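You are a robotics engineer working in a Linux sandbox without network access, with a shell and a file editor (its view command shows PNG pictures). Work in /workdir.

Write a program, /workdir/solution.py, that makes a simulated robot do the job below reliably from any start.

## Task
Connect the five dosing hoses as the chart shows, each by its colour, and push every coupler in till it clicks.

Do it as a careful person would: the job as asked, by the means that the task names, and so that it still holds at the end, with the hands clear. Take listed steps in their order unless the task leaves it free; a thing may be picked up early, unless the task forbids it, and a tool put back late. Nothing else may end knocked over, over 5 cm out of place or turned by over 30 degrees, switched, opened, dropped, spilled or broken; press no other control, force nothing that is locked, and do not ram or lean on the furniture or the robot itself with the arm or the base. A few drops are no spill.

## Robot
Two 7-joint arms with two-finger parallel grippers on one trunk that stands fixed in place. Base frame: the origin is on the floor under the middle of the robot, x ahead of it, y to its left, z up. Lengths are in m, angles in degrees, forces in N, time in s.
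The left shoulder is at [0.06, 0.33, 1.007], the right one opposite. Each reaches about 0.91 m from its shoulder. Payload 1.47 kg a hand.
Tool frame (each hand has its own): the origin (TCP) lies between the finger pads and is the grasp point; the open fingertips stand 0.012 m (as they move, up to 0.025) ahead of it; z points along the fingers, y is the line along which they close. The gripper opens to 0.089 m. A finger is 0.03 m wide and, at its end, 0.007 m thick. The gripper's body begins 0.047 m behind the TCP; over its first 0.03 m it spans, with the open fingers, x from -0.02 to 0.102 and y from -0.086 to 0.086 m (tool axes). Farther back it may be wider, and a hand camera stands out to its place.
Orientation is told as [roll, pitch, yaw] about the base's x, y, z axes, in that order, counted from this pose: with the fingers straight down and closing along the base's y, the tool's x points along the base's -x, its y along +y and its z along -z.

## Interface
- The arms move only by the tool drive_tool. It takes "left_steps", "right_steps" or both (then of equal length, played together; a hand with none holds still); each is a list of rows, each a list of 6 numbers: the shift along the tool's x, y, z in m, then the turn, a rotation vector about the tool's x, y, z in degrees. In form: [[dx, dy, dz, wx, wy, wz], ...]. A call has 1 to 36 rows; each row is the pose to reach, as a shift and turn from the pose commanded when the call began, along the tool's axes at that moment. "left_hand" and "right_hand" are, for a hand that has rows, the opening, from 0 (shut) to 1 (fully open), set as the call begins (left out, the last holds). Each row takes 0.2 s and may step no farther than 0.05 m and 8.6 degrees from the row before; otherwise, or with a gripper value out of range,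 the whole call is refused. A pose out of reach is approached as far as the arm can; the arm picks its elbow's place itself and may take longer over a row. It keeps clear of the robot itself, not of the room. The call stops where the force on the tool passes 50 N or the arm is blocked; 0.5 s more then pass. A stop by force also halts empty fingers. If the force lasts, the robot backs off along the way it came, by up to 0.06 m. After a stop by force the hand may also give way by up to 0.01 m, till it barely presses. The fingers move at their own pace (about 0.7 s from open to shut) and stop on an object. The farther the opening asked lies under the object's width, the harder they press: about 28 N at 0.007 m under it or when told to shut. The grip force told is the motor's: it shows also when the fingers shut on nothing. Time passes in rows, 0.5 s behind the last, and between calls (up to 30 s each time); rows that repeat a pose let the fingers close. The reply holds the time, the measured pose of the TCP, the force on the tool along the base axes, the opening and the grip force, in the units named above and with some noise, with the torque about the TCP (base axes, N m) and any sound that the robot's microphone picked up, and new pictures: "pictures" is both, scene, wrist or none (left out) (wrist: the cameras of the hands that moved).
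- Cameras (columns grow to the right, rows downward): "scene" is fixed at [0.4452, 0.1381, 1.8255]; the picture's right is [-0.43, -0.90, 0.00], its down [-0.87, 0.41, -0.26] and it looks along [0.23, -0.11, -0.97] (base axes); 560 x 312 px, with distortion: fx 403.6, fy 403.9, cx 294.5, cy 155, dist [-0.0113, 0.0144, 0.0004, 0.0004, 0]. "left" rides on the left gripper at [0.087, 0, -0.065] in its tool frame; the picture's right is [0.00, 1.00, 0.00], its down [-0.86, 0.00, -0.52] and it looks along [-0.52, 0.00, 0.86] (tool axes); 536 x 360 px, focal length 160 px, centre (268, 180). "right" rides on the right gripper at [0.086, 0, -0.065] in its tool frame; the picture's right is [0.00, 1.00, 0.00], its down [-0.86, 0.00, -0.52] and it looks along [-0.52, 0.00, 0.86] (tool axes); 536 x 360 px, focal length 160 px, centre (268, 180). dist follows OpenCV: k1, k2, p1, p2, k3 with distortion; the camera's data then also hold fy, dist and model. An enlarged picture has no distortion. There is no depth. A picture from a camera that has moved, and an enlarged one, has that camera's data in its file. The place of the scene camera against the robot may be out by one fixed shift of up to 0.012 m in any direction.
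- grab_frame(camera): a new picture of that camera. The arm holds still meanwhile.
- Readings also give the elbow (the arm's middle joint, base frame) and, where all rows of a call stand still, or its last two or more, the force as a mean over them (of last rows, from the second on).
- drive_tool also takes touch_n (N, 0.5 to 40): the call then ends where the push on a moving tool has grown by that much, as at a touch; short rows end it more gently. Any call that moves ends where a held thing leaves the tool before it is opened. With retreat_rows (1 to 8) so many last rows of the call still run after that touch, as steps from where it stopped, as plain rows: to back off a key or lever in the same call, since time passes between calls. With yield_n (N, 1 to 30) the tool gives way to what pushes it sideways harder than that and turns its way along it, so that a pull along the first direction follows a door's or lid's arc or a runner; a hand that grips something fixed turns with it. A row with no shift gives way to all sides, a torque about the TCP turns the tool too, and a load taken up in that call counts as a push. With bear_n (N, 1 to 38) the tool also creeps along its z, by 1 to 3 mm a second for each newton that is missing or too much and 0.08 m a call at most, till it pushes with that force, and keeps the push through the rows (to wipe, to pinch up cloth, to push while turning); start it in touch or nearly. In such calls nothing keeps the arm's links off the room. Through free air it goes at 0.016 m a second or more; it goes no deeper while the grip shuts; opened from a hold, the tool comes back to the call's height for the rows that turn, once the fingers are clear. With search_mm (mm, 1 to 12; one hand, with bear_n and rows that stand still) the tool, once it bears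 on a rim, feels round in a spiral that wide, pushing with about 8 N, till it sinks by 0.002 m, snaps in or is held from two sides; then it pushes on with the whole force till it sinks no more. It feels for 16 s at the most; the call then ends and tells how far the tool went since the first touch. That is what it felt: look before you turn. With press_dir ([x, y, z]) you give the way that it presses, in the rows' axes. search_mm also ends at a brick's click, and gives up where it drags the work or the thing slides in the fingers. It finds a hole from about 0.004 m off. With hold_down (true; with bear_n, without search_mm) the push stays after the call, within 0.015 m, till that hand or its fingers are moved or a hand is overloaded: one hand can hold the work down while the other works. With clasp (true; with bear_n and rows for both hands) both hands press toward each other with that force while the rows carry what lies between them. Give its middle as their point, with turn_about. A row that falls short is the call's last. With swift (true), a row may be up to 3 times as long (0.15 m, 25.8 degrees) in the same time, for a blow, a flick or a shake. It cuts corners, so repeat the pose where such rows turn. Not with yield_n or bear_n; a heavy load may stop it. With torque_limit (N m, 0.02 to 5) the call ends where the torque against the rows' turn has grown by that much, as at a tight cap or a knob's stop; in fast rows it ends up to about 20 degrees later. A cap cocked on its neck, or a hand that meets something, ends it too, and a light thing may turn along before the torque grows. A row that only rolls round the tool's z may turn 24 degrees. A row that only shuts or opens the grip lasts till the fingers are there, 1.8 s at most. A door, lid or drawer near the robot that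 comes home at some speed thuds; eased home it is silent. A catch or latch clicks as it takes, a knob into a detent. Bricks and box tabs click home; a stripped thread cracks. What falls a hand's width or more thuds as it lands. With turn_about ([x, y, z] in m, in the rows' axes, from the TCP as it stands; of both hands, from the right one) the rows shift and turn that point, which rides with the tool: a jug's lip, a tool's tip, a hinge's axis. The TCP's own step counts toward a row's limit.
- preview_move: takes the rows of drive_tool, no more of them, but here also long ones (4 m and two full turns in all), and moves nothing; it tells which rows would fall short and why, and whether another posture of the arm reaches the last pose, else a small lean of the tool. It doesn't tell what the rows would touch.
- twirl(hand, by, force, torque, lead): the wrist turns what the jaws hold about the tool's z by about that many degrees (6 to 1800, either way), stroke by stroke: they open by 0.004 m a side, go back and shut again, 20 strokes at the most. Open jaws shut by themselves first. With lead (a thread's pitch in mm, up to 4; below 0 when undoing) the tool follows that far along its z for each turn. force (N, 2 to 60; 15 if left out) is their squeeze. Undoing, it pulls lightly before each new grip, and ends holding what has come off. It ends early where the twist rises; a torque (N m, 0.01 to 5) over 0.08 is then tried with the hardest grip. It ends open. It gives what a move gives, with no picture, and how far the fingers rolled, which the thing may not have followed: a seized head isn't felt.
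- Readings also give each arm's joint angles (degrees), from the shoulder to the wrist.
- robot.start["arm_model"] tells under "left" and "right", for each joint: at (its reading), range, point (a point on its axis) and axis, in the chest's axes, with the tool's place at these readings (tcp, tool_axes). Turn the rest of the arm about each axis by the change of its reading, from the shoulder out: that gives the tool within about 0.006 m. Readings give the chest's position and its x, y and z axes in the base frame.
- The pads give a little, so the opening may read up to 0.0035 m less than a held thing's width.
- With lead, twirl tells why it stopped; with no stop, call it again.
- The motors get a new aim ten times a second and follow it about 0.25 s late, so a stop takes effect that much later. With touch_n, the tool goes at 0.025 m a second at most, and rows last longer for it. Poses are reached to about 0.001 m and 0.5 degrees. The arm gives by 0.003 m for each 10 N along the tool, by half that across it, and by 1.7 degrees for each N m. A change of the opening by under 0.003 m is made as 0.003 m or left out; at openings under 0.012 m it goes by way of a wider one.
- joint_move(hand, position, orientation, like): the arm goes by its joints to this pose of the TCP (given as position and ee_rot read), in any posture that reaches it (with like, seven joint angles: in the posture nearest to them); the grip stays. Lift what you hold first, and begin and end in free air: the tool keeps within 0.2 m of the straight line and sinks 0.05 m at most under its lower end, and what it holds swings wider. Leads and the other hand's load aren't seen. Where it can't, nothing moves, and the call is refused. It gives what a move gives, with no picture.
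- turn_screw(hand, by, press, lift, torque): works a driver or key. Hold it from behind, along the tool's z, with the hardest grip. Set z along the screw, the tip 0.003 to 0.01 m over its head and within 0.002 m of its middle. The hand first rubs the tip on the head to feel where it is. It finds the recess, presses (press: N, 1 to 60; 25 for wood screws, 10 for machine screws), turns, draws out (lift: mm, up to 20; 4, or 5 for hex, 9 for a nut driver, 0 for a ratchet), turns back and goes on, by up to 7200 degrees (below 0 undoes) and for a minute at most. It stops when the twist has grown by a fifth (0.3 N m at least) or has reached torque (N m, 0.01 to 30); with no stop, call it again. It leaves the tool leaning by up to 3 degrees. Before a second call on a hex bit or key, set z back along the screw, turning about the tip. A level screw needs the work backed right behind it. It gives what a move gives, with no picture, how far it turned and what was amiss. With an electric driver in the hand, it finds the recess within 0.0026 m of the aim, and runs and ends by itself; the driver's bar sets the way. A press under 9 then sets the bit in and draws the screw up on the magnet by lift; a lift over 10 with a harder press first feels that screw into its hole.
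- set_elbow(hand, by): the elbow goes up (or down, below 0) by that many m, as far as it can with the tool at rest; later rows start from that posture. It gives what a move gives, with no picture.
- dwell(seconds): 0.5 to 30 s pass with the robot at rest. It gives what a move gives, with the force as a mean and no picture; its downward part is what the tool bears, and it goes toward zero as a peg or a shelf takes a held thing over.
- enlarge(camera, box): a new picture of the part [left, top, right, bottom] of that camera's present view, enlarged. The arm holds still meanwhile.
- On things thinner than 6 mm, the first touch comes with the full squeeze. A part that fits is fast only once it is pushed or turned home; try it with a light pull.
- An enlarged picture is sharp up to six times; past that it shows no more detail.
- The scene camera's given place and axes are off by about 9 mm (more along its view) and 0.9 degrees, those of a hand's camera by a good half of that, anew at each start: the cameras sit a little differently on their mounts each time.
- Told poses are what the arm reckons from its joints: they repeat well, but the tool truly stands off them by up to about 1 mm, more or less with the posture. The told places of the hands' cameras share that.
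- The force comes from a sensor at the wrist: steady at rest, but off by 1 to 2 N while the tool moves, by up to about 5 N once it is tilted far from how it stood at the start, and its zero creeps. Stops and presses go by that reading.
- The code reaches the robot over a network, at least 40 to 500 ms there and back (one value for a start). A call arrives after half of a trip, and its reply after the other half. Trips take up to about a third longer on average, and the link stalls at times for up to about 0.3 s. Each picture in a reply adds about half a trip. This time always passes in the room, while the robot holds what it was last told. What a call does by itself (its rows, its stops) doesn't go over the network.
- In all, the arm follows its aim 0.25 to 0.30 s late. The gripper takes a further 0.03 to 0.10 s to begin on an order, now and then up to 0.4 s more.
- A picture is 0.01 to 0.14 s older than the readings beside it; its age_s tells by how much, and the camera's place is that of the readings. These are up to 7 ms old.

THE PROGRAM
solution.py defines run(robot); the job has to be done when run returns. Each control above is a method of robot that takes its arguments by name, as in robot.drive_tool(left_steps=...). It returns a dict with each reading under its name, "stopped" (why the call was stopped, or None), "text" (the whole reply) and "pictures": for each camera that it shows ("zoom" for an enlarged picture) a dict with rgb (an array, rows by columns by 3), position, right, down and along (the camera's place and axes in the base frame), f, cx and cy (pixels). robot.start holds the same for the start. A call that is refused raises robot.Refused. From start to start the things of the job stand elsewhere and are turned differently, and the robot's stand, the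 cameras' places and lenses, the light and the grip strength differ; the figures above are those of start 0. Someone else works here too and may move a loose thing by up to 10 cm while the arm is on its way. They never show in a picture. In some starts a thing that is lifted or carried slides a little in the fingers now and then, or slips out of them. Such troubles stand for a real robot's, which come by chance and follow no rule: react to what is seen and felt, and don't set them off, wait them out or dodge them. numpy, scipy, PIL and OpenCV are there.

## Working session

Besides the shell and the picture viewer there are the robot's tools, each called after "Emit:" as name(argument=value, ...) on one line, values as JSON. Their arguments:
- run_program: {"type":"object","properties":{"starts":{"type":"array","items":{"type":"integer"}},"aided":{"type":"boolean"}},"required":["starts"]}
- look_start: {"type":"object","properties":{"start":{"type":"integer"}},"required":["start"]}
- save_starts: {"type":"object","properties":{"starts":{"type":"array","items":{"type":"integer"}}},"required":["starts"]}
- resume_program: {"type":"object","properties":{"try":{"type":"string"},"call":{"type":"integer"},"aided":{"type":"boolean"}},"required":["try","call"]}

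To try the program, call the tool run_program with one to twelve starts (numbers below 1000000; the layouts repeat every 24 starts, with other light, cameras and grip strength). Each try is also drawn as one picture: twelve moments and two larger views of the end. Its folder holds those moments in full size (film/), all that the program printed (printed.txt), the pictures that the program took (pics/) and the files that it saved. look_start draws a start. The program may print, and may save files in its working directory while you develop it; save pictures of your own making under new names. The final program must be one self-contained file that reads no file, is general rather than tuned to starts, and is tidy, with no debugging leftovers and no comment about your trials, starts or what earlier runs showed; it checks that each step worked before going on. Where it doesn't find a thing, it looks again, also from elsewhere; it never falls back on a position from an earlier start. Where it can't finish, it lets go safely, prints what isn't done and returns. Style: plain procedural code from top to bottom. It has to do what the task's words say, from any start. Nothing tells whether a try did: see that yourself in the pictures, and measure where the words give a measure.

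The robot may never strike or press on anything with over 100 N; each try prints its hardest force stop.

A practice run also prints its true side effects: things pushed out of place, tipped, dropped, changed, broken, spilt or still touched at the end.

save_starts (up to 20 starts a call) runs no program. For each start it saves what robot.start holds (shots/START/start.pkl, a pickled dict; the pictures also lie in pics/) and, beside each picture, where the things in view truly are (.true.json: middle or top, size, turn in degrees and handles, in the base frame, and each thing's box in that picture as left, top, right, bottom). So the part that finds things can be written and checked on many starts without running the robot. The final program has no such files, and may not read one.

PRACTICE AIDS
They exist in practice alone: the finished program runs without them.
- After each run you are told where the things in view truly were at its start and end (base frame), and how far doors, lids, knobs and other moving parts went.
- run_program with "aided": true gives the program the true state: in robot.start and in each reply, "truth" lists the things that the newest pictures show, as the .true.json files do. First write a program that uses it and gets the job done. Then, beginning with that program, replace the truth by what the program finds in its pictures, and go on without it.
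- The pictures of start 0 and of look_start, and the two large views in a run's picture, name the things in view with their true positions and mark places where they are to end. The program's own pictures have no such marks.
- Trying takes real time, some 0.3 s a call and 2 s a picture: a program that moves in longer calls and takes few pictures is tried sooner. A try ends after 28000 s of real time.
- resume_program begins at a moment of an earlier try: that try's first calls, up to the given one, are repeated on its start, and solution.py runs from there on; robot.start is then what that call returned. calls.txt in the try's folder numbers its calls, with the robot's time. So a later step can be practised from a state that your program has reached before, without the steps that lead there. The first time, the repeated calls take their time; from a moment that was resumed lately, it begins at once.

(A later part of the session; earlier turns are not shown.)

```bash
cd /workdir; cat src/c_see.py
```

```text
# ---------------------------------------------------------------- pictures

def project(picture, points):
    offset = np.asarray(points, float) - picture['position']
    depth = np.maximum(offset @ picture['along'], 1e-3)
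    return np.stack([picture['cx'] - 0.5 + picture['f'] * (offset @ picture['right']) / depth,
                     picture['cy'] - 0.5 + picture['f'] * (offset @ picture['down']) / depth], -1)


def rays(picture, pixels):
    """Directions through pixels, each one metre deep along the view."""
    slopes = (np.asarray(pixels, float) + 0.5 - [picture['cx'], picture['cy']]) / picture['f']
    return picture['along'] + slopes[..., :1] * picture['right'] + slopes[..., 1:] * picture['down']


def on_level(picture, pixels, height):
    ray = rays(picture, pixels)
    return picture['position'] + ray * (height - picture['position'][2]) / np.minimum(ray[..., 2:], -1e-3)


def sample(image, pixels):
    """Values of an image at pixels, zero outside of it."""
    return ndimage.map_coordinates(image, [pixels[..., 1], pixels[..., 0]], order=1, output=np.float32)


def in_view(picture, point, margin=5):
    size = np.array(picture['rgb'].shape[1::-1])
    return bool(np.all(np.abs(project(picture, point) - size / 2) < size / 2 - margin))


def remounted(picture, offset):
    """The picture with its camera shifted and turned on its mount."""
    axes = np.column_stack([picture['right'], picture['down'], picture['along']])
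    right, down, along = (axes @ Rot.from_rotvec(offset[3:]).as_matrix()).T
    return dict(picture, position=picture['position'] + axes @ offset[:3], right=right, down=down, along=along)


def rejointed(picture, offsets):
    """The picture with each joint of its arm turned by a small angle."""
    points, axes = picture['joints']
    rot = Rot.from_rotvec(offsets @ axes).as_matrix()
    return dict(picture, position=picture['position'] + offsets @ np.cross(axes, picture['position'] - points),
                **{key: rot @ picture[key] for key in ('right', 'down', 'along')})


def colour_cast(rgb):
    pixels = rgb[::4, ::4].reshape(-1, 3).astype(np.float32) + 1
    greys = pixels[(pixels.max(1) > 110) & (pixels.max(1) < 246) & (pixels.min(1) > 0.75 * pixels.max(1))]
    return np.median(greys / greys.mean(1, keepdims=True), 0) if len(greys) > 100 else np.ones(3, np.float32)


def wide_picture(hand, corrected=True):
    picture = dict(S['robot'].grab_frame(camera=hand)['pictures'][hand], hand=hand)
    S['cast'][hand] = picture['cast'] = colour_cast(picture['rgb'])
    S['lens'][hand] = picture, tool_pose(hand)
    picture['joints'] = [part[0] for part in forward(hand, S['now'][hand + '_joint angles'])[2:]]
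    return remounted(picture, S['mount'][hand]) if corrected else picture


def close_picture(hand, point, zoom):
    """An enlarged picture around a point in the room."""
    last, (old_place, old_frame) = S['lens'][hand]
    place, frame = tool_pose(hand)
    column, row = project(remounted(last, S['mount'][hand]), old_place + old_frame @ frame.T @ (point - place))
    height, width = last['rgb'].shape[:2]
    left = int(np.clip(column - width / zoom / 2, 0, width - width / zoom))
    top = int(np.clip(row - height / zoom / 2, 0, height - height / zoom))
    reply = S['robot'].enlarge(camera=hand, box=[left, top, left + int(width / zoom), top + int(height / zoom)])
    return remounted(dict(reply['pictures']['zoom'], hand=hand, cast=S['cast'][hand]), S['mount'][hand])


def colour_mask(picture, hues):
    if 'hsv' not in picture:
        balanced = cv2.GaussianBlur(picture['rgb'] / (255 * picture['cast']), (0, 0), 0.6).astype(np.float32)
        picture['hsv'] = cv2.cvtColor(balanced, cv2.COLOR_RGB2HSV)
    hue, saturation, value = np.moveaxis(picture['hsv'], 2, 0)
    return ((hue - hues[0]) % 360 < hues[1] - hues[0]) & (saturation > 0.29) & (saturation * value > 0.05)


def patch(picture, point, size=200, grain=0.0005):
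    """The picture redrawn as if its camera looked straight at a point, with a fixed size of pixel there."""
    along = unit(point - picture['position'])
    right = unit(np.cross(picture['down'], along))
    view = dict(position=picture['position'], along=along, right=right, down=np.cross(along, right), cx=size / 2,
                cy=size / 2, f=np.linalg.norm(point - picture['position']) / grain, grain=grain, cast=picture['cast'])
    pixels = project(picture, view['position'] + rays(view, np.moveaxis(np.mgrid[:size, :size][::-1], 0, 2)))
    return dict(view, rgb=cv2.remap(picture['rgb'], pixels.astype(np.float32), None, cv2.INTER_CUBIC))


# ---------------------------------------------------------------- sockets

def socket_pixels(picture, height, low, high):
    """Pixels and scores of small dark or glinting discs on a level, between two corners on it."""
    xs, ys = np.meshgrid(np.arange(low[0], high[0], 0.001), np.arange(low[1], high[1], 0.001), indexing='ij')
    pixels = project(picture, np.stack([xs, ys, np.full_like(xs, height)], -1)).astype(np.float32)
    grey = cv2.remap(picture['rgb'], pixels, None, cv2.INTER_CUBIC).max(2).astype(np.float32)
    core, soft = cv2.GaussianBlur(grey, (0, 0), 1.4), cv2.GaussianBlur(grey, (0, 0), 0.8)
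    ring = np.stack([np.roll(soft, np.round(7 * np.array([np.cos(t), np.sin(t)])).astype(int), (0, 1))
                     for t in np.arange(12) * np.pi / 6])
    darkest, usual, brightest = ring.min(0), np.median(ring, 0), ring.max(0)
    score = (np.maximum(darkest - core, core - brightest) - 0.3 * (brightest - darkest)) / (np.maximum(usual, core) + 25)
    peaks = (score == ndimage.maximum_filter(score, 9)) & (score > 0.12)
    di, dj = np.mgrid[-6:7, -6:7]
    found = []
    for i, j in np.argwhere(peaks[8:-8, 8:-8]) + 8:
        share = (grey[i - 6:i + 7, j - 6:j + 7] - usual[i, j]) / (core[i, j] - usual[i, j])
        weight = np.clip(share - 0.35, 0, 0.5) * (di ** 2 + dj ** 2 <= 36) + 1e-9
        shift = 0.001 * np.array([(weight * di).sum(), (weight * dj).sum()]) / weight.sum()
        spot = np.array([xs[i, j] + shift[0], ys[i, j] + shift[1], height])
        if angle_between(picture['position'] - spot, Z) < 60:
            found.append([*project(picture, spot), score[i, j]])
    return np.reshape(found, (-1, 3))


def locate_station(pictures):
    """Finds the row of fixed sockets in uncorrected pictures, and with it how the hand cameras sit on their mounts."""
    spots = [socket_pixels(picture, 0.8, (0.6, -0.7), (0.9, 0.45))[:, :2] for picture in pictures]
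    best = (0, None)
    for height in np.arange(0.70, 0.785, 0.01):
        feet = np.vstack([on_level(picture, pixels, height + socket[2]) - socket
                          for picture, pixels in zip(pictures, spots) for socket in FIXED_SOCKETS])
        votes = [np.exp(-np.sum((feet - foot) ** 2, 1) / 0.009 ** 2).sum() for foot in feet]
        if votes and max(votes) > best[0]:
            best = max(votes), feet[np.argmax(votes)]
    if best[1] is None:
        return False

    def unpack(values):
        mounts, offsets = {'left': values[4:10], 'right': values[17:23]}, {'left': values[10:17], 'right': values[23:]}
        views = [rejointed(remounted(view, mounts[view['hand']]), offsets[view['hand']]) for view in pictures]
        return values[:3] + FIXED_SOCKETS @ turn(Z, np.degrees(values[3])).T, mounts, views

    def misses(values):
        sockets, _, views = unpack(values)
        seen = [(project(views[k], sockets[i]) - pixel) / 0.3 for k, i, pixel in sights]
        return np.r_[np.ravel(seen), values[3:] / spread]

    spread = np.r_[0.005, np.tile([0.005, 0.005, 0.008] + [0.007] * 3 + [0.001] * 7, 2)]
    values = np.r_[best[1], np.zeros(len(spread))]
    for tolerance in (0.018, 0.006, 0.003):
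        sockets, mounts, views = unpack(values)
        sights = []
        for k, i in np.ndindex(len(views), len(sockets)):
            gaps = np.linalg.norm(on_level(views[k], spots[k], sockets[i, 2]) - sockets[i], axis=1)
            if len(gaps) and gaps.min() < tolerance:
                sights.append((k, i, spots[k][gaps.argmin()]))
        values = least_squares(misses, values, loss='soft_l1', x_scale=0.001, max_nfev=40).x
    seen_by = np.bincount([k for k, _, _ in sights], minlength=len(pictures))
    good_views = [picture['hand'] for picture, count in zip(pictures, seen_by) if count >= 2]
    if len({i for _, i, _ in sights}) < 7 or min(good_views.count(picture['hand']) for picture in pictures) < 3:
        return False
    S['foot'] = values[:3]
    S['sockets'][2:], S['mount'], _ = unpack(values)
    return True


def can_socket(picture, index):
    """The socket in the white cap of a can, or None."""
    height, foot = S['foot'][2] + CAN_HEIGHT, S['foot']
    paint = colour_mask(picture, CAN_HUES[index]).astype(np.float32)
    white = (picture['hsv'][..., 1] < 0.22).astype(np.float32) * (picture['hsv'][..., 2] > 0.35)
    circle = turn(Z, np.arange(0, 360, 15.0)) @ X
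    best = (0.0, None)
    for *pixel, score in socket_pixels(picture, height, foot[:2] + [-0.2, 0.45], foot[:2] + [0.25, 1.0]):
        spot = on_level(picture, pixel, height)
        cap = sample(white, project(picture, spot + 0.015 * circle)).mean()
        can = sample(paint, project(picture, spot + 0.036 * circle - 0.022 * Z)).mean()
        if cap > 0.8 and can > 0.4 and score > best[0]:
            best = score, spot
    return best[1]


# ---------------------------------------------------------------- the chart

def chart_headings(picture):
    """For the largest blue patches ahead, one of which heads the chart: the pixel under it and its width."""
    blue = colour_mask(picture, HUES['blue'])[:len(picture['rgb']) // 2].astype(np.uint8)
    patches = cv2.connectedComponentsWithStats(cv2.morphologyEx(blue, cv2.MORPH_CLOSE, np.ones((3, 3))))[2][1:]
    return [((left + width / 2, top + width / 2), width)
            for left, top, width, _, _ in sorted(patches, key=lambda stats: -stats[4])[:2] if width > 40]


def read_chart(picture):
    """For each colour its two sockets, counted from the left: the chart's lines as they leave the row of terminals."""
    labels = sum((k + 1) * colour_mask(picture, hues).astype(np.uint8) for k, hues in enumerate(HUES.values()))
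    height, width = labels.shape
    votes = {}
    for slope in np.arange(-0.4, 0.4, 0.012):
        sheared = cv2.warpAffine(labels, np.array([[1, 0, 0], [-slope, 1, slope * width / 2]]), (width, height),
                                 flags=cv2.INTER_NEAREST)
        for row in sheared[np.all([(sheared == k + 1).any(1) for k in range(len(HUES))], 0)]:
            edges = np.flatnonzero(np.diff(row, prepend=0, append=0))
            strokes = [(row[a], (a + b) / 2) for a, b in zip(edges[:-1], edges[1:]) if row[a] and 2 <= b - a <= 12]
            for k in range(len(strokes) - 9):
                colours, columns = zip(*strokes[k:k + 10])
                gaps = np.diff(columns)
                if all(colours.count(c) == 2 for c in colours) and gaps.max() < 2 * gaps.min():
                    votes[colours] = votes.get(colours, 0) + 1
    order = max(votes, key=votes.get, default=None)
    if order is None or votes[order] < max(4, 0.8 * sum(votes.values())):
        return None
    return {colour: [i for i, c in enumerate(order) if c == k + 1] for k, colour in enumerate(HUES)}


# ---------------------------------------------------------------- couplers

def ring(radius, along, count=6):
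    angles = np.arange(count) * 2 * np.pi / count
    return np.column_stack([radius * np.cos(angles), radius * np.sin(angles), np.full(count, along)])


BODY = np.vstack([ring(radius, along) for along, radius in HEXAGON])
FERRULE = np.vstack([ring(0.005, BODY_BACK, 8), ring(0.0045, FERRULE_END, 8)])
NOSE = np.vstack([ring(0.0038, BODY_FRONT, 8), ring(0.0038, NOSE_END, 8)])
HOSE_STUB = np.vstack([ring(0.003, FERRULE_END, 8), ring(0.003, FERRULE_END - 0.016, 8)])


def axes_along(axis):
    """Axes for a coupler, the last toward its nose."""
    across = unit(np.cross(Z + 1e-6 * X, axis))
    return np.column_stack([np.cross(across, axis), across, axis])


def coupler_patch(picture, centre, colour):
    view = patch(picture, centre)
    mask = cv2.morphologyEx(colour_mask(view, HUES[colour]).astype(np.uint8), cv2.MORPH_CLOSE, np.ones((3, 3)))
    inside, outside = (cv2.distanceTransform(m, cv2.DIST_L2, 5) for m in (mask, 1 - mask))
    depth = np.clip(inside - outside + 0.5 - mask, -30, 30) * view['grain']
    return dict(view, mask=mask > 0, depth=cv2.GaussianBlur(depth, (0, 0), 1))


def silhouette(view, centre, axes, parts):
    """An image of convex parts of a coupler, painted in the given order with the given values."""
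    image = np.zeros(view['mask'].shape, np.uint8)
    for corners, value in parts:
        outline = cv2.convexHull(np.round(8 * project(view, centre + corners @ axes.T)).astype(np.int32))
        cv2.fillConvexPoly(image, outline, value, shift=3)
    return image


def likeness(view, centre, axes):
    """How well a coupler so placed explains the colour in and just around its outline, from 0 to 1."""
    parts = [(NOSE, 0), (BODY, 1), (FERRULE, 0), (HOSE_STUB, 1)]
    drawn = silhouette(view, centre, axes, parts if axes[:, 2] @ view['along'] > 0 else parts[::-1])
    around = cv2.dilate(drawn, np.ones((15, 15), np.uint8)) > 0
    return (view['mask'] & (drawn > 0)).sum() / max(1, ((view['mask'] & around) | (drawn > 0)).sum())


def outline_points(view, centre, axes):
    """Points of the hexagon, in its own axes, that lie on its free outline."""
    hull = BODY[cv2.convexHull(project(view, centre + BODY @ axes.T).astype(np.float32), returnPoints=False)[:, 0]]
    points = np.vstack([np.linspace(a, b, 2 + int(np.linalg.norm(b - a) / 0.004))[:-1]
                        for a, b in zip(hull, np.roll(hull, -1, 0))])
    behind = axes[:, 2] @ view['along'] > 0
    cover = silhouette(view, centre, axes, [(FERRULE, 1), (HOSE_STUB, 1)] if behind else [(NOSE, 1), (HOSE_STUB, 1)])
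    return points[sample(cv2.dilate(cover, np.ones((3, 3), np.uint8)), project(view, centre + points @ axes.T)) < 0.5]


def placed(centre, axes, **more):
    return dict(centre=centre, axes=axes, axis=axes[:, 2], **more)


def fit_outline(views, centre, axis):
    """Moves a coupler till its outline lies on the edge of its colour."""
    def moved(values):
        return centre + values[:3], Rot.from_rotvec(values[3:]).as_matrix() @ axes_along(axis)

    def misses(values):
        place, turned = moved(values)
        edges = [sample(view['depth'], project(view, place + points @ turned.T)) for view, points in zip(views, outlines)]
        edges = np.concatenate(edges) / 0.0006
        return np.r_[np.sign(edges) * np.sqrt(np.log1p(edges ** 2)), values[:3] / 0.01, values[3:] / 0.7]

    def slopes(values):
        return np.column_stack([(misses(values + step) - misses(values - step)) / (2 * step.sum())
                                for step in np.diag([1e-4] * 3 + [6e-3] * 3)])

    values = np.zeros(6)
    for _ in range(3):
        outlines = [outline_points(view, *moved(values)) for view in views]
        values = least_squares(misses, values, slopes, x_scale=[0.001] * 3 + [0.06] * 3, max_nfev=8).x
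    return placed(*moved(values), match=np.mean([likeness(view, *moved(values)) for view in views]))


@lru_cache
def edge_marks():
    """Points on the edges of a coupler, in its own axes, and the way the edge runs at each."""
    rims = [*BODY.reshape(4, 6, 3)[1:], *(ring(radius, along, 14) for along, radius in ROUND_RIMS)]
    lines = [*zip(BODY[:12], BODY[6:18]), *(line for rim in rims for line in zip(rim, np.roll(rim, 1, 0)))]
    marks = [(point, unit(b - a)) for a, b in lines
             for point in np.linspace(a, b, 3 + 2 * int(np.linalg.norm(b - a) / 0.0028))[1::2]]
    return np.transpose(marks, (1, 0, 2))


def visible_marks(view, centre, axes):
    """The marks that the coupler itself does not hide."""
    points, ways = edge_marks()
    sights = points + np.geomspace(0.0005, 0.035, 14)[:, None, None] * unit((view['position'] - centre) @ axes - points)
    to_flats = np.abs(sights[..., :2] @ ring(CORNER_RADIUS / FLAT_RADIUS, 0, 12)[1:6:2, :2].T).max(-1)
    on_hexagon = (sights[..., 2] > BODY_BACK) & (sights[..., 2] < BODY_FRONT)
    outward = np.where(on_hexagon, to_flats, np.linalg.norm(sights[..., :2], axis=-1))
    seen = (outward > np.interp(sights[..., 2], *PROFILE.T) - 0.00005).all(0)
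    return points[seen], ways[seen]


def edge_image(view):
    """For each pixel the direction of its edge as a tensor, faint edges made as strong as sharp ones."""
    image = np.log(cv2.GaussianBlur(view['rgb'].astype(np.float32), (0, 0), 1) + 25)
    across, down = (cv2.Sobel(image, -1, *way, scale=1 / 8) for way in ((1, 0), (0, 1)))
    tensor = np.dstack([(down * down).sum(2), -2 * (across * down).sum(2), (across * across).sum(2)])
    return tensor / (cv2.dilate(tensor[..., 0] + tensor[..., 2], np.ones((5, 5))) + 0.008 ** 2)[..., None]


def edge_support(view, image, centres, axes):
    """For rows of like poses, how much of the coupler's edges lies on edges of the picture."""
    points, ways = visible_marks(view, centres.mean(0), axes.mean(0))
    points, ways = centres[:, None] + points @ axes.transpose(0, 2, 1), ways @ axes.transpose(0, 2, 1)
    pixels = project(view, points)
    dx, dy = np.moveaxis(project(view, points + view['grain'] * ways) - pixels, 2, 0)
    tensor, length = cv2.remap(image, pixels.astype(np.float32), None, cv2.INTER_LINEAR), np.hypot(dx, dy) + 1e-6
    return ((tensor[..., 0] * dx * dx + tensor[..., 1] * dx * dy + tensor[..., 2] * dy * dy) / length - 0.15 * length).sum(1)


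def fit_edges(pictures, colour, coupler, trust_axes, shifts, turns):
    """Moves a coupler till its edges lie on those in the pictures; shifts and turns tell how far it may well be off."""
    views = [patch(picture, coupler['centre'], 260, 0.0003) for picture in pictures]
    images = [edge_image(view) for view in views]
    stages = [[cv2.GaussianBlur(image, (0, 0), blur) for image in images] for blur in np.geomspace(1.5, 0.4, 8)]
    random, fits = np.random.default_rng(len(S['tried'])), []
    for roll in range(0, 60, 10):
        values = random.normal(size=(2000, 7)) * random.choice([1, 1, 2], (2000, 1))
        for stage in stages:
            centres = coupler['centre'] + values[:, :3] * shifts @ trust_axes.T
            axes = (Rot.from_rotvec(values[:, 3:6] * turns @ trust_axes.T, degrees=True).as_matrix()
                    @ coupler['axes'] @ turn(Z, roll + 3 * values[:, 6]))
            merits = sum(edge_support(view, image, centres, axes) for view, image in zip(views, stage))
            merits = (merits - 0.1 * (values[:, :6] ** 2).sum(1)) / len(views)
            order = np.argsort(-merits)[:10]
            scatter = random.multivariate_normal(np.zeros(7), 0.3 * np.cov(values[order].T) + 0.003 * np.eye(7), 110)
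            values = np.vstack([values[order], np.tile(values[order], (11, 1)) + scatter])
        fits.append(placed(centres[order[:5]].mean(0), Rot.from_matrix(axes[order[:5]]).mean().as_matrix(), edges=merits.max()))
    best = max(fits, key=lambda fit: fit['edges'])
    matches = [likeness(coupler_patch(picture, best['centre'], colour), best['centre'], best['axes']) for picture in pictures]
    return dict(best, match=np.mean(matches))


def certainty(fit):
    """How well edges and colour together bear a fit out: about 1.7 for a coupler in plain view, under 1 for none."""
    return fit['edges'] / 40 + fit['match']


def outline_fits(pictures, colour, centre):
    """Rough poses of a coupler of this colour near a point, from pictures taken at different places, the best first."""
    views = [coupler_patch(picture, centre, colour) for picture in pictures]
    steps = np.arange(150) + 0.5
    heights = 1 - 2 * steps / len(steps)
    ways = np.column_stack([*(np.sqrt(1 - heights ** 2) * [np.cos(2.4 * steps), np.sin(2.4 * steps)]), heights])
    scores = np.array([sum(likeness(view, centre + 0.003 * way, axes_along(way)) for view in views) for way in ways])
    first = ways[scores.argmax()]
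    second = ways[np.where(angle_between(ways, first) > 50, scores, 0).argmax()]
    return sorted((fit_outline(views, centre + 0.003 * way, way) for way in (first, second)), key=lambda fit: -fit['match'])


def measure_coupler(pictures, colour, centre):
    """The pose of a coupler of this colour near a point, from enlarged pictures."""
    rough = outline_fits(pictures, colour, centre)
    fits = [fit_edges(pictures, colour, fit, np.eye(3), [0.0008] * 3, [3.5] * 3) for fit in rough
            if fit['match'] > max(0.5, rough[0]['match'] - 0.12)]
    return max(fits, key=lambda fit: fit['edges'], default=dict(rough[0], edges=0))


def thick_spots(picture, colour):
    """Pixels where this colour is thicker than a hose and thinner than a can, with half the thickness in pixels."""
    mask = cv2.resize(colour_mask(picture, HUES[colour]).astype(np.uint8), None, fx=2, fy=2)
    thickness = cv2.distanceTransform(cv2.morphologyEx(mask, cv2.MORPH_CLOSE, np.ones((3, 3))), cv2.DIST_L2, 5) / 2
    expected = FLAT_RADIUS * picture['f'] / (picture['position'][2] - S['foot'][2])
    smooth = cv2.GaussianBlur(thickness ** 2, (0, 0), 1.6 * expected)
    peaks = (smooth == cv2.dilate(smooth, np.ones((int(4 * expected),) * 2))) & (smooth > 0)
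    peaks = np.argwhere(peaks & (thickness > 0.3 * expected) & (thickness < 3 * expected))
    return (peaks[:, ::-1] - 0.5) / 2, thickness[peaks[:, 0], peaks[:, 1]]


def could_be_loose(point):
    low, high = S['foot'] + TABLE
    return (np.all(point > low - [0.08, 0.06, 0.05]) and np.all(point < high + [-0.2, 0.02, 0.22])
            and box_distance(point, fixture_boxes()) > 0.002
            and all(np.linalg.norm(point - S['sockets'][i] - 0.016 * Z) > 0.014 for i in S['plugged']))


def coupler_spots(pictures, colour, wanted):
    """Wanted places where pictures from at least two sides show a lump of this colour, the best seen first."""
    spots = [(k, ray, half / picture['f']) for k, picture in enumerate(pictures)
             for pixels, halves in [thick_spots(picture, colour)] for ray, half in zip(rays(picture, pixels), halves)]
    crossings = []
    for n, (k, ray, half) in enumerate(spots):
        for j, other, other_half in spots[:n]:
            if j != k and 12 < angle_between(ray, other) < 110:
                eye, other_eye = pictures[k]['position'], pictures[j]['position']
                depths = np.linalg.lstsq(np.column_stack([ray, -other]), other_eye - eye, rcond=None)[0]
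                a, b, radii = eye + depths[0] * ray, other_eye + depths[1] * other, depths * [half, other_half]
                if np.linalg.norm(a - b) < 0.007 and 0.0048 < radii.min() and radii.max() < 0.014:
                    crossings.append((a + b) / 2)
    crossings = np.reshape([point for point in crossings if wanted(point)], (-1, 3))
    found = []
    while len(crossings):
        close = np.linalg.norm(crossings[:, None] - crossings, axis=2) < 0.01
        found.append(np.median(crossings[close[close.sum(1).argmax()]], 0))
        crossings = crossings[np.linalg.norm(crossings - found[-1], axis=1) > 0.02]
    return found
```

```bash
cd /workdir; cat src/d_task.py src/f_run.py; cat dev/hook.py; cat dev/t59.py dev/show.sh
```

```text
# ---------------------------------------------------------------- looking round

def survey_station():
    """Each hand looks at the sockets from several sides, till the row is found and its camera is checked against it."""
    pictures = []
    for hand in ('right', 'left'):
        use(hand)
        side = SIDE[hand]
        middle = S['foot'][1] + 0.57 if hand == 'left' else -0.2
        for shift in (0.0, 0.1, -0.1, None):
            if shift is None:
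                raise RuntimeError('the sockets of the dosing station were not found')
            for x, y, z, pitch, roll in ((0.62, -0.06, 1.0, 0, -95), (0.62, -0.02, 1.0, 0, 85),
                                         (0.66, -0.03, 1.02, 25, 0), (0.6, -0.06, 0.96, 72, 0)):
                place = np.array([x, middle + side * (y + shift), z])
                travel(hand, place, facing(hand, place, pitch) @ turn(Z, -side * roll))
                pictures.append(wide_picture(hand, corrected=False))
            if locate_station(pictures):
                break
        if hand == 'right':
            survey_chart()
    return [remounted(picture, S['mount'][picture['hand']]) for picture in pictures]


def survey_chart():
    for y, back in ((0.32, 0.13), (0.42, 0.15), (0.2, 0.15), (0.32, 0.2)):
        place = S['foot'] + [-back, y, 0.24]
        travel('right', place, facing('right', place, 72))
        picture = wide_picture('right')
        for pixel, width in chart_headings(picture):
            zoom = max(1, 0.8 * picture['rgb'].shape[1] / width)
            S['chart'] = read_chart(close_picture('right', picture['position'] + rays(picture, pixel), zoom))
            if S['chart']:
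                return
    raise RuntimeError('the chart could not be read')


def survey_cans(indices):
    """Finds the sockets of these cans, each in two pictures that agree; returns the pictures."""
    use('left')
    pictures, seen = [], {index: [] for index in indices}
    for x, y in ((-0.10, 0.74), (-0.17, 0.72), (-0.12, 0.62), (-0.12, 0.84), (-0.21, 0.80), (-0.06, 0.70), (-0.06, 0.82)):
        place = S['foot'] + [x, y, 0.30]
        travel('left', place, facing('left', place, 25))
        pictures.append(wide_picture('left'))
        for index in list(seen):
            spot = can_socket(pictures[-1], index)
            if spot is None:
                continue
            seen[index].append(spot)
            alike = [other for other in seen[index] if np.linalg.norm(spot - other) < 0.004]
            if len(alike) > 1:
                S['sockets'][index] = np.mean(alike, 0)
                del seen[index]
        if not seen:
            return pictures
    raise RuntimeError('the socket of a can was not found')


def lying_ends(pictures, colour):
    """The places of the couplers of a hose that lies on the table, from left to right."""
    lying = coupler_spots(pictures, colour, lambda p: could_be_loose(p) and abs(p[2] - S['foot'][2] - FLAT_RADIUS) < 0.008)
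    ends = lying[:1] + [spot for spot in lying if np.linalg.norm(spot - lying[0]) > 0.15][:1]
    return sorted(ends, key=lambda spot: -spot[1])


def survey_hoses(pictures):
    """Notes for each socket roughly where the coupler lies that belongs there, and the length of each hose."""
    for colour, pair in S['chart'].items():
        ends = lying_ends(pictures, colour)
        for y in (0.75, 0.4, 0.05):
            if len(ends) < 2:
                point = S['foot'] + [-0.07, y, 0.02]
                pictures = pictures + look_at(handier(point), point, TOP_VIEWS)[0]
                ends = lying_ends(pictures, colour)
        S['length'][colour] = np.linalg.norm(ends[0] - ends[1]) - 0.046 if len(ends) == 2 else 0.3
        ends = ends or S['sockets'][pair] * [1, 1, 0] + [-0.1, 0, S['foot'][2]]
        S['guess'].update(zip(pair, (ends[0], ends[-1])))


def handier(*points):
    """The hand that has less far to reach."""
    def reach(hand):
        return np.linalg.norm(np.subtract(points, S['chest'] + S['arm_model'][hand]['point'][0]), axis=1).max()
    return min(SIDE, key=reach)


def vantage(hand, point, back, aside, up, pitch):
    """Takes the hand to a clear place in front of a point, from where its camera looks down at it."""
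    start = np.array([min(point[0] - back, S['foot'][0] - 0.07), point[1] + aside, max(point[2], S['foot'][2]) + up])
    places = start + np.outer(np.arange(12), 0.02 * Z)
    frames = np.array([facing(hand, place, pitch) for place in places])
    good = (inverse(hand, places, frames)[1] < 0.6) & (np.min(hand_clearance(places, frames, PICK_GAP), 0) > 0.04)
    travel(hand, places[good.argmax()], frames[good.argmax()])


def look_at(hand, point, views):
    """Wide and enlarged pictures of a place from several sides."""
    use(hand)
    wide, close = [], []
    for view in views:
        vantage(hand, point, *view)
        wide.append(wide_picture(hand))
        close.append(close_picture(hand, point, 3.5))
    return wide, close


def find_coupler(hand, colour, guess):
    """Looks for a loose coupler near a guess, then along the table; returns its pose and the wide pictures of it."""
    stations = sorted((S['foot'] + [-0.07, y, 0.02] for y in np.arange(0.03, 0.9, 0.2)), key=lambda p: abs(p[1] - guess[1]))
    looks, aims, finds = [(hand, guess, FRONT_VIEWS), (hand, guess, TOP_VIEWS)], [guess], []
    while (looks or stations and not finds) and not any(sure > 1.35 for sure, _, _ in finds):
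        hand, point, views = looks.pop(0) if looks else (handier(stations[0]), stations.pop(0), TOP_VIEWS)
        wide, close = look_at(hand, point, views)
        for spot in sorted(coupler_spots(wide, colour, could_be_loose), key=lambda p: np.linalg.norm(p - point))[:8]:
            near = np.linalg.norm(spot - point) < 0.08 and all(in_view(picture, spot, 60) for picture in close)
            coupler = measure_coupler(close, colour, spot) if near else outline_fits(wide, colour, spot)[0]
            if near and certainty(coupler) > 1.2 and could_be_loose(coupler['centre']):
                finds.append((certainty(coupler), settled(coupler), wide))
                if certainty(coupler) > 1.35:
                    break
            if coupler['match'] > 0.55 and len(aims) < 6 and np.linalg.norm(spot - aims, axis=1).min() > 0.03:
                aims.append(spot)
                hand = hand if abs(spot[1] - point[1]) < 0.15 else handier(spot)
                looks[:0] = [(hand, spot, FRONT_VIEWS), (hand, spot, TOP_VIEWS)]
                break
    if not finds:
        raise RuntimeError('no loose %s coupler was found' % colour)
    return max(finds, key=lambda find: find[0])[1:]


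def locate_end(colour, index):
    """The pose of the coupler for a socket, which may stand in it already, and wide pictures of it."""
    guess, socket = S['guess'][index], S['sockets'][index]
    if np.linalg.norm(guess - socket - BODY_FRONT * Z) < 0.004:
        wide, close = look_at(handier(socket), guess, FRONT_VIEWS)
        coupler = fit_edges(close, colour, placed(guess, axes_along(-Z)), np.eye(3), [0.0008] * 3, [1] * 3)
        if certainty(coupler) > 1.15:
            return coupler, wide
    return find_coupler(handier(guess, socket), colour, guess)


def settled(coupler):
    """A coupler that is seen to lie on the table lies level, and on a flat of its hexagon at the lowest."""
    centre, lowest = coupler['centre'], S['foot'][2] + FLAT_RADIUS
    if abs(coupler['axis'][2]) > 0.1 or centre[2] > lowest + 0.002:
        return coupler
    levelling = Rot.align_vectors([unit(coupler['axis'] * [1, 1, 0])], [coupler['axis']])[0].as_matrix()
    return dict(coupler, **placed(np.r_[centre[:2], max(centre[2], lowest)], levelling @ coupler['axes']))


def seen_seated(pictures, index):
    """Whether the pictures show the coupler standing in its socket; a can may have been moved with it."""
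    def in_socket(point):
        offset = point - S['sockets'][index] - BODY_FRONT * Z
        return np.linalg.norm(offset[:2]) < (0.12 if index < len(CAN_HUES) else 0.007) and -0.006 < offset[2] < 0.012
    return bool(coupler_spots(pictures, S['plugged'][index], in_socket))


def strike_off(index):
    """Counts a plugged coupler as loose again."""
    del S['plugged'][index]
    S['guess'][index] = S['sockets'][index] + BODY_FRONT * Z


def inspect_sockets():
    """Looks at every plugged socket again and strikes off those whose coupler is not there.

    A coupler hardly shows against a can of its own colour, so there the socket must be seen to be empty."""
    pictures = []
    for index in sorted(S['plugged'], reverse=True):
        socket = S['sockets'][index]
        for views in ((0.19, -0.06, 0.03, 45), (0.17, 0.06, 0.06, 35)), FRONT_VIEWS:
            if not seen_seated(pictures, index):
                pictures = look_at(handier(socket), socket, views)[0]
        empty = index >= len(CAN_HUES) or any(can_socket(picture, index) is not None for picture in pictures)
        if empty and not seen_seated(pictures, index):
            strike_off(index)


# ---------------------------------------------------------------- the job

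def open_sockets(colour):
    return [index for index in S['chart'][colour] if index not in S['plugged']]


def first_socket(colour):
    """The socket to begin with: the one for which the rest of the hose is drawn after, not pushed ahead."""
    def cost(index, other, side):
        rest = S['sockets'][index, 1] + side * 0.78 * S['length'][colour]
        low, high = S['foot'][1] + TABLE[:, 1]
        shove, overhang = max(0, side * (rest - S['guess'][other][1])), max(0, low + 0.05 - rest, rest - high + 0.05)
        return shove + 3 * overhang + 0.8 * max(0, S['guess'][index][0] - S['foot'][0] + 0.11)

    left, right = S['chart'][colour]
    return left if cost(left, right, -1) < cost(right, left, 1) else right


def best_grip(coupler, pictures, colour, lean_costs, offsets=(GRIP_OFFSET,)):
    grips = [plan_grip(hand, coupler, pictures, colour, leans, offset)
             for hand, leans in lean_costs.items() if leans for offset in offsets]
    return min(grips, key=lambda grip: grip['cost'] + 30 * grip.get('offset', 0), default=dict(cost=np.inf))


def choose_grip(colour, index, coupler, pictures, drawing):
    """A grip, and whether it serves to plug the coupler in. Each try at the same place is made in another way."""
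    tries_here = sum(np.linalg.norm(place - coupler['centre']) < 0.006 for place in S['found']) % 3
    S['found'].append(coupler['centre'])
    if tries_here == 0 and not drawing:
        grip = best_grip(coupler, pictures, colour, {hand: plugging_leans(hand, coupler, S['sockets'][index]) for hand in SIDE})
        if grip['cost'] < 6 and grip['depth'] > 0.0015:
            return grip, True
    any_lean = dict.fromkeys(SIDE, {lean: abs(lean) / 30 for lean in range(-30, 41, 10)})
    for offsets in ((GRIP_OFFSET,), HOSE_OFFSETS) if tries_here < 2 else (HOSE_OFFSETS,):
        grip = best_grip(coupler, pictures, colour, any_lean, offsets)
        if grip['cost'] < 9:
            return grip, False
    raise RuntimeError('the fingers have no room at the %s coupler' % colour)


def bring_end(colour, index, coupler, pictures, grip, direct, drawing):
    """Takes a coupler and plugs it in; where it cannot be taken well, lays it where it can."""
    hand = grip['hand']
    take(grip, colour, coupler, 0.001 if direct else -0.004)
    try:
        lift(hand, 0.03)
        if grip['offset'] == GRIP_OFFSET:
            check_hold(hand, colour)
        if direct and well_held(S['held'][hand], 0.0005):
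            plug_in(hand, colour, index)
        else:
            put_down(hand, colour, index, pictures, 0.15 if drawing else 0.02)
    except RuntimeError:
        if hand in S['held']:
            S['guess'][index] = np.r_[held_coupler(hand)['centre'][:2], S['foot'][2] + FLAT_RADIUS]
            if set_gap(hand, 0) > 0.0015:
                put_down(hand, colour, index, pictures, 0.08)
        raise
    finally:
        if hand in S['held']:
            let_go(hand)


def next_end(colour):
    """The socket whose coupler is to be taken, and whether that is to draw the other one out of a tight place.

    For that a coupler is pulled out again, though not from a can, which might tip."""
    stuck, free = S['stuck'], open_sockets(colour)
    other = sum(S['chart'][colour]) - stuck if stuck in free else None
    if other in S['plugged'] and other >= len(CAN_HUES):
        strike_off(other)
    if other is not None and other not in S['plugged']:
        return other, True
    return (free[0] if len(free) == 1 else first_socket(colour)), False


def connect_end(colour):
    """One try at the next end of a hose."""
    pair, (index, drawing) = S['chart'][colour], next_end(colour)
    if index < len(CAN_HUES):
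        survey_cans([index])
    S['stuck'] = index
    coupler, pictures = locate_end(colour, index)
    if len(open_sockets(colour)) == 2 and np.linalg.norm(coupler['centre'] - S['guess'][index]) > 0.12 and abs(coupler['axis'][1]) > 0.5:
        S['stuck'] = index = pair[int(coupler['axis'][1] < 0)]
    socket, other = S['sockets'][index], sum(pair) - index
    S['guess'][index] = coupler['centre']
    grip, direct = choose_grip(colour, index, coupler, pictures, drawing)
    S['stuck'] = None
    bring_end(colour, index, coupler, pictures, grip, direct, drawing)
    if index in S['plugged']:
        way = unit((S['guess'][other] - socket) * [1, 1, 0])
        S['guess'][other] = np.r_[(socket + 0.8 * S['length'][colour] * way)[:2], S['foot'][2] + 0.02]
    elif drawing:
        S['guess'][other] = S['guess'][other] + S['guess'][index] - coupler['centre']


def connect_hose(colour):
    for _ in range(9):
        if not open_sockets(colour):
            return
        try:
            connect_end(colour)
        except RuntimeError as trouble:
            print('%s hose: %s' % (colour, trouble))


def hose_order():
    """First the hose whose sockets lie closest together, as its free end swings over the others; then back to front."""
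    colours = sorted(S['chart'], key=lambda colour: -sum(S['guess'][index][0] for index in S['chart'][colour]))
    first = min(colours, key=lambda colour: np.ptp(S['sockets'][S['chart'][colour], 1]))
    return sorted(colours, key=lambda colour: colour != first)


def begin(robot):
    S.clear()
    S.update(robot=robot, now=dict(robot.start), arm_model=robot.start['arm_model'], plugged={}, cast={}, lens={},
             chest=np.array(robot.start['chest position']), sockets=np.full((10, 3), np.nan), held={}, guess={},
             length={}, tried=[], found=[], stuck=None, chart=None, mount={hand: np.zeros(6) for hand in SIDE})


def run(robot):
    begin(robot)
    try:
        pictures = survey_station()
        survey_hoses(pictures + survey_cans(range(len(CAN_HUES))))
        order = hose_order()
        for _ in range(3):
            for colour in order:
                connect_hose(colour)
            inspect_sockets()
            if len(S['plugged']) == len(S['sockets']):
                break
    except (RuntimeError, robot.Refused) as trouble:
        print('Stopped: %s' % trouble)
    for hand in SIDE:
        try:
            park(hand)
        except (RuntimeError, robot.Refused) as trouble:
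            print('The %s hand was not drawn back: %s' % (hand, trouble))
    undone = [colour for colour in HUES if not S['chart'] or open_sockets(colour)]
    print('Not fully connected: %s.' % ', '.join(undone) if undone else 'All five hoses are connected.')


# ======== development hooks
import pickle, time, traceback, builtins
np.set_printoptions(precision=4, suppress=True, linewidth=220)
LOG = open('log.txt', 'w')
DATA = []
def log(*a):
    builtins.print('%6.1f' % S.get('now', {}).get('clock', 0), *a, file=LOG); LOG.flush()
def slim(p):
    return {k: v for k, v in p.items() if k != 'hsv'}
class Spy:
    def __init__(s, r): s.r = r; s.start = r.start; s.Refused = r.Refused; s.n = 0
    def __getattr__(s, name):
        def call(**kw):
            s.n += 1
            if S['now']['clock'] > LIMIT: raise KeyboardInterrupt
            try: r = getattr(s.r, name)(**kw)
            except s.r.Refused as e:
                log('#%d' % s.n, name, 'REFUSED', e); raise
            if r.get('truth'): S['truth'] = r['truth']
            if name in ('grab_frame', 'enlarge'): log('#%d' % s.n, name, kw.get('box', '')); return r
            h = kw.get('hand') or ('left' if 'left_steps' in kw else 'right')
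            opt = {k: (round(v, 2) if isinstance(v, float) else v) for k, v in kw.items() if k in ('touch_n', 'bear_n', 'search_mm', 'left_hand', 'right_hand')}
            ex = [l[:90] for l in r['text'].split('\n') if l.startswith('heard') or 'first touch' in l]
            dq = '' if 'like' not in kw else 'dq %d' % np.abs(np.array(kw['like']) - r[h + '_joint angles']).max()
            log('#%d' % s.n, name[:5], h[0], opt or '', r[h + '_position'], np.round(r[h + '_joint angles']).astype(int), dq, 'F', r[h + '_ft_force'], 'gap', r[h + '_finger_gap'], (r['stopped'] or '')[:100], ex or '')
            return r
        return call
def true_couplers(colour):
    T = S.get('truth') or []
    ends = [np.array(c) for t in T if t['name'] == colour + ' dosing hose' for c in t.get('corners', [])]
    out = []
    for t in T:
        if t['name'] == colour + ' coupler':
            c = np.array(t['centre']); e = [x for x in ends if abs(np.linalg.norm(x - c) - 0.023) < 0.002]
            out.append(dict(centre=c, tilt=t.get('tilt'), axis=unit(c - e[0]) if e else None))
    return out
def keep(kind, **kw):
    DATA.append(dump(dict(kind=kind, clock=S['now']['clock'], truth=S.get('truth'), state={k: S.get(k) for k in ('foot', 'mount')} | dict(sockets=S['sockets'].copy(), plugged=dict(S['plugged'])), **kw)))
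def dump(item):
    def pack(v):
            return {k: (cv2.imencode('.jpg', x, [1, 97])[1] if k == 'rgb' else pack(x)) for k, x in v.items() if k not in ('hsv', 'truth_')}
        if isinstance(v, (list, tuple)): return [pack(x) for x in v]
        return v
    return pack(item)
SHOTS = []
def draw(picture, fit, label):
    view = patch(picture, fit['centre'], 260, 0.0003)
    im = view['rgb'][:, :, ::-1].copy()
    pts, _ = visible_marks(view, fit['centre'], fit['axes'])
    for p in project(view, fit['centre'] + pts @ fit['axes'].T): cv2.circle(im, tuple(np.round(p * 8).astype(int).tolist()), 4, (255, 0, 255), -1, shift=3)
    cv2.putText(im, '%s e%.0f m%.2f' % (label, fit.get('edges', 0), fit['match']), (3, 14), 0, 0.5, (0, 255, 255))
    return im
def vs_truth(colour, c):
    T = true_couplers(colour)
    if not T: return ''
    t = min(T, key=lambda t: np.linalg.norm(t['centre'] - c['centre']))
    return 'err %s tilt %.0f/%s' % (np.round((c['centre'] - t['centre']) * 1000, 1), angle_between(c['axis'], -Z), t['tilt'])
def wrap(name, after=None, before=None):
    f = globals()[name]
    def g(*a, **k):
        if before: before(*a, **k)
        r = f(*a, **k)
        if after: after(r, *a, **k)
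        return r
    globals()[name] = g
def _measured(r, pictures, colour, centre):
    log('  measure', colour, r['centre'], r['axis'].round(2), 'edges %.0f match %.2f' % (r['edges'], r['match']), vs_truth(colour, r))
    for p in pictures: SHOTS.append(draw(p, r, '#%d m' % S['robot'].n))
def _refit(r, pictures, colour, coupler, trust, shifts, turns):
    if turns[0] != 1: return
    log('  refit moved', np.round((r['centre'] - coupler['centre']) * 1000, 1), 'turned %.1f' % angle_between(r['axis'], coupler['axis']), 'edges %.0f match %.2f' % (r['edges'], r['match']), vs_truth(colour, r))
    SHOTS.append(draw(pictures[0], r, '#%d r' % S['robot'].n))
def _held(r, picture, colour, coupler, frame):
    hand = picture['hand']; h = seen_from(tool_pose(hand), r)
    keep('held', picture=picture, colour=colour, prior=coupler, fit=r, pose=tool_pose(hand))
    log('  held', h['centre'], 'lean %.1f' % (90 - angle_between(Z, h['axis'])), 'moved', np.round(frame.T @ (r['centre'] - coupler['centre']) * 1000, 1), 'short %.4f' % fingers_short(h), 'edges %.0f match %.2f' % (r['edges'], r['match']), vs_truth(colour, r))
    SHOTS.append(draw(picture, r, '#%d h' % S['robot'].n))
wrap('measure_coupler', _measured)
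wrap('fit_edges', _refit)
wrap('fit_held', _held)
wrap('coupler_spots', lambda r, p, c, w: log('  spots', c, len(r), np.round(r[:4], 3).tolist()) if w is could_be_loose else None)
wrap('seen_seated', lambda r, p, i: log('  seated', i, r) if p else None)
wrap('look_at', lambda r, hand, point, views: keep('look', wide=r[0], close=r[1], guess=point, colour=S.get('colour')) if KEEP else None)
wrap('plugging_leans', lambda r, hand, c, s: log('  leans', hand, {k: round(float(v), 2) for k, v in r.items()}) if r else None)
wrap('plan_grip', lambda r, hand, c, p, col, leans, off: log('  grip', hand, off, 'cost %.2f' % r['cost'], *(['depth %.3f' % r['depth'], 'lean %.0f' % (90 - angle_between(r['frame'][:, 2], c['axis'])), 'z', r['frame'][:, 2].round(2)] if 'depth' in r else [])))
wrap('sight_socket', lambda r, hand, i: log('  socket', i, r, None if r is None else np.round(1000 * (r - S['sockets'][i]), 1)))
wrap('connect_end', before=lambda c: S.update(colour=c) or log('=== END', c, sorted(S['plugged']), [S['guess'][i].round(3).tolist() for i in S['chart'][c]]))
wrap('set_nose', lambda r, hand, s: log('  nose', np.round(1000 * (held_coupler(hand)['centre'] + NOSE_END * held_coupler(hand)['axis'] - s), 1), 'tilt %.1f' % angle_between(held_coupler(hand)['axis'], -Z)) or S.update(sock=s))
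wrap('push', lambda r, hand, f, s: log('  push', f, r, np.round(1000 * (held_coupler(hand)['centre'] + NOSE_END * held_coupler(hand)['axis'] - S.get('sock', 0)), 1), S['now'][hand + '_moment']))
wrap('find_hole', lambda r, hand, s, w: log('  hole', np.round(1000 * (held_coupler(hand)['centre'] + NOSE_END * held_coupler(hand)['axis'] - s), 1)))
wrap('holds', lambda r, hand, f: log('  holds', f, r))
def print(*a):
    builtins.print(' '.join(map(str, a))[:70]); log('!!!', *a)
wrap('put_down', lambda r, *a: log('  put down at', S['guess'][a[2]]), lambda *a: log('  putting down', traceback.format_exc().split('\n')[-2]))
wrap('survey_hoses', lambda r, p: log('survey', S['foot'], S['sockets'][:2].ravel(), S['mount'], S['length'], S['chart']))
KEEP = True
LIMIT = 1500
_run = run
def run(robot):
    try: _run(Spy(robot))
    except KeyboardInterrupt: builtins.print('TIME LIMIT')
    except Exception:
        log(traceback.format_exc()); builtins.print(traceback.format_exc()[-200:])
    for k in range(0, len(SHOTS), 30):
        ims = SHOTS[k:k + 30]; ims += [np.zeros_like(ims[0])] * (-len(ims) % 6)
        cv2.imwrite('fits%d.png' % (k // 30), np.vstack([np.hstack(ims[i:i + 6]) for i in range(0, len(ims), 6)]))
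    pickle.dump(DATA, open('data.pkl', 'wb'))
import re,glob,pickle,numpy as np
# every finished insertion: estimated depth after the last push, pushes, and the true height at the end
rows=[]
for f in sorted(glob.glob('runs/017*/log.txt')+glob.glob('runs/02[12]*/log.txt')):
    D=pickle.load(open(f.replace('log.txt','data.pkl'),'rb'))
    L=open(f).read().split('\n')
    for i,l in enumerate(L):
        m=re.search(r' socket (\d) \[(.*?)\]',l)
        if m: idx=int(m.group(1)); sock=np.array(m.group(2).split(),float)
        m=re.search(r' push (25|32) (\w+) \[(.*?)\]',l)
        if m: dep=-float(m.group(3).split()[2]); force=m.group(1)
        if ' holds ' in l and 'True' in l:
            t=float(l.split()[0]); z=None
            for d in D:
                if d['clock']>t:
                    for q in d['truth'] or []:
                        if q['name'].endswith('coupler') and np.linalg.norm(np.array(q['centre'])-sock-[0,0,0.013])<0.006: z=q['centre'][2]
                    if z: break
            if z: rows.append((round((z-[0.909,0.909,0.823,0.823,0.823,0.823,0.798,0.798,0.798,0.823][idx])*1000),idx,dep,force,f[5:16],t))
import collections
print(collections.Counter(r[0] for r in rows)); print([r for r in rows if r[0]>0])
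print(np.percentile([r[2] for r in rows if r[0]==0],[0,5,25,50,75,95,100]))
#!/bin/bash
# show.sh run from to
awk -v a=$2 -v b=$3 '$1+0>=a && $1+0<=b' /workdir/runs/$1/log.txt | grep -v "grab_frame\|enlarge\|let go" | sed -e 's/stopped in row [0-9]* ([a-z]* hand)://' -e 's/the force on the tool changed by as much as was asked.*/TOUCH/' -e 's/it sank and bears again, or is held from two sides[^[]*/SANK /' -e 's/  */ /g' | cut -c1-190
```

```bash
cd /workdir; python3 dev/t59.py; grep -n "push 32" runs/022_start18/log.txt
```

```text
Counter({0: 247, 1: 6, 2: 4, 3: 1})
[(2, 8, 21.6, '32', '017_start1/', 145.6), (2, 5, 20.8, '32', '017_start1/', 522.4), (1, 4, 17.3, '32', '017_start17', 426.3), (1, 7, 14.1, '32', '017_start17', 487.3), (3, 1, 16.5, '32', '017_start3/', 273.6), (2, 1, 17.3, '32', '017_start8/', 435.0), (1, 7, 12.1, '25', '021_start17', 533.8), (2, 1, 21.3, '32', '022_start18', 528.1), (1, 9, 16.1, '32', '022_start44', 94.9), (1, 8, 22.1, '32', '022_start7/', 149.0), (1, 7, 18.6, '32', '022_start7/', 505.5)]
[ 9.9  12.3  14.   14.8  15.5  16.77 21.  ]
116: 165.7   push 32 True [  9.    0.3 -21.6] [-0.04, -0.37, -0.39]
392: 525.6   push 32 True [  9.1  -0.1 -21.3] [0.06, -0.03, -0.04]
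483: 644.9   push 32 True [  9.5  -1.5 -21. ] [0.01, -0.11, -0.02]
544: 756.5   push 32 False [  8.8   6.9 -20. ] [0.1, -0.22, -0.35]
675: 914.9   push 32 True [  8.2  -0.5 -18.7] [0.01, -0.33, -0.33]
727: 984.9   push 32 True [ 10.3   3.1 -21.2] [0.09, -0.32, -0.36]
```

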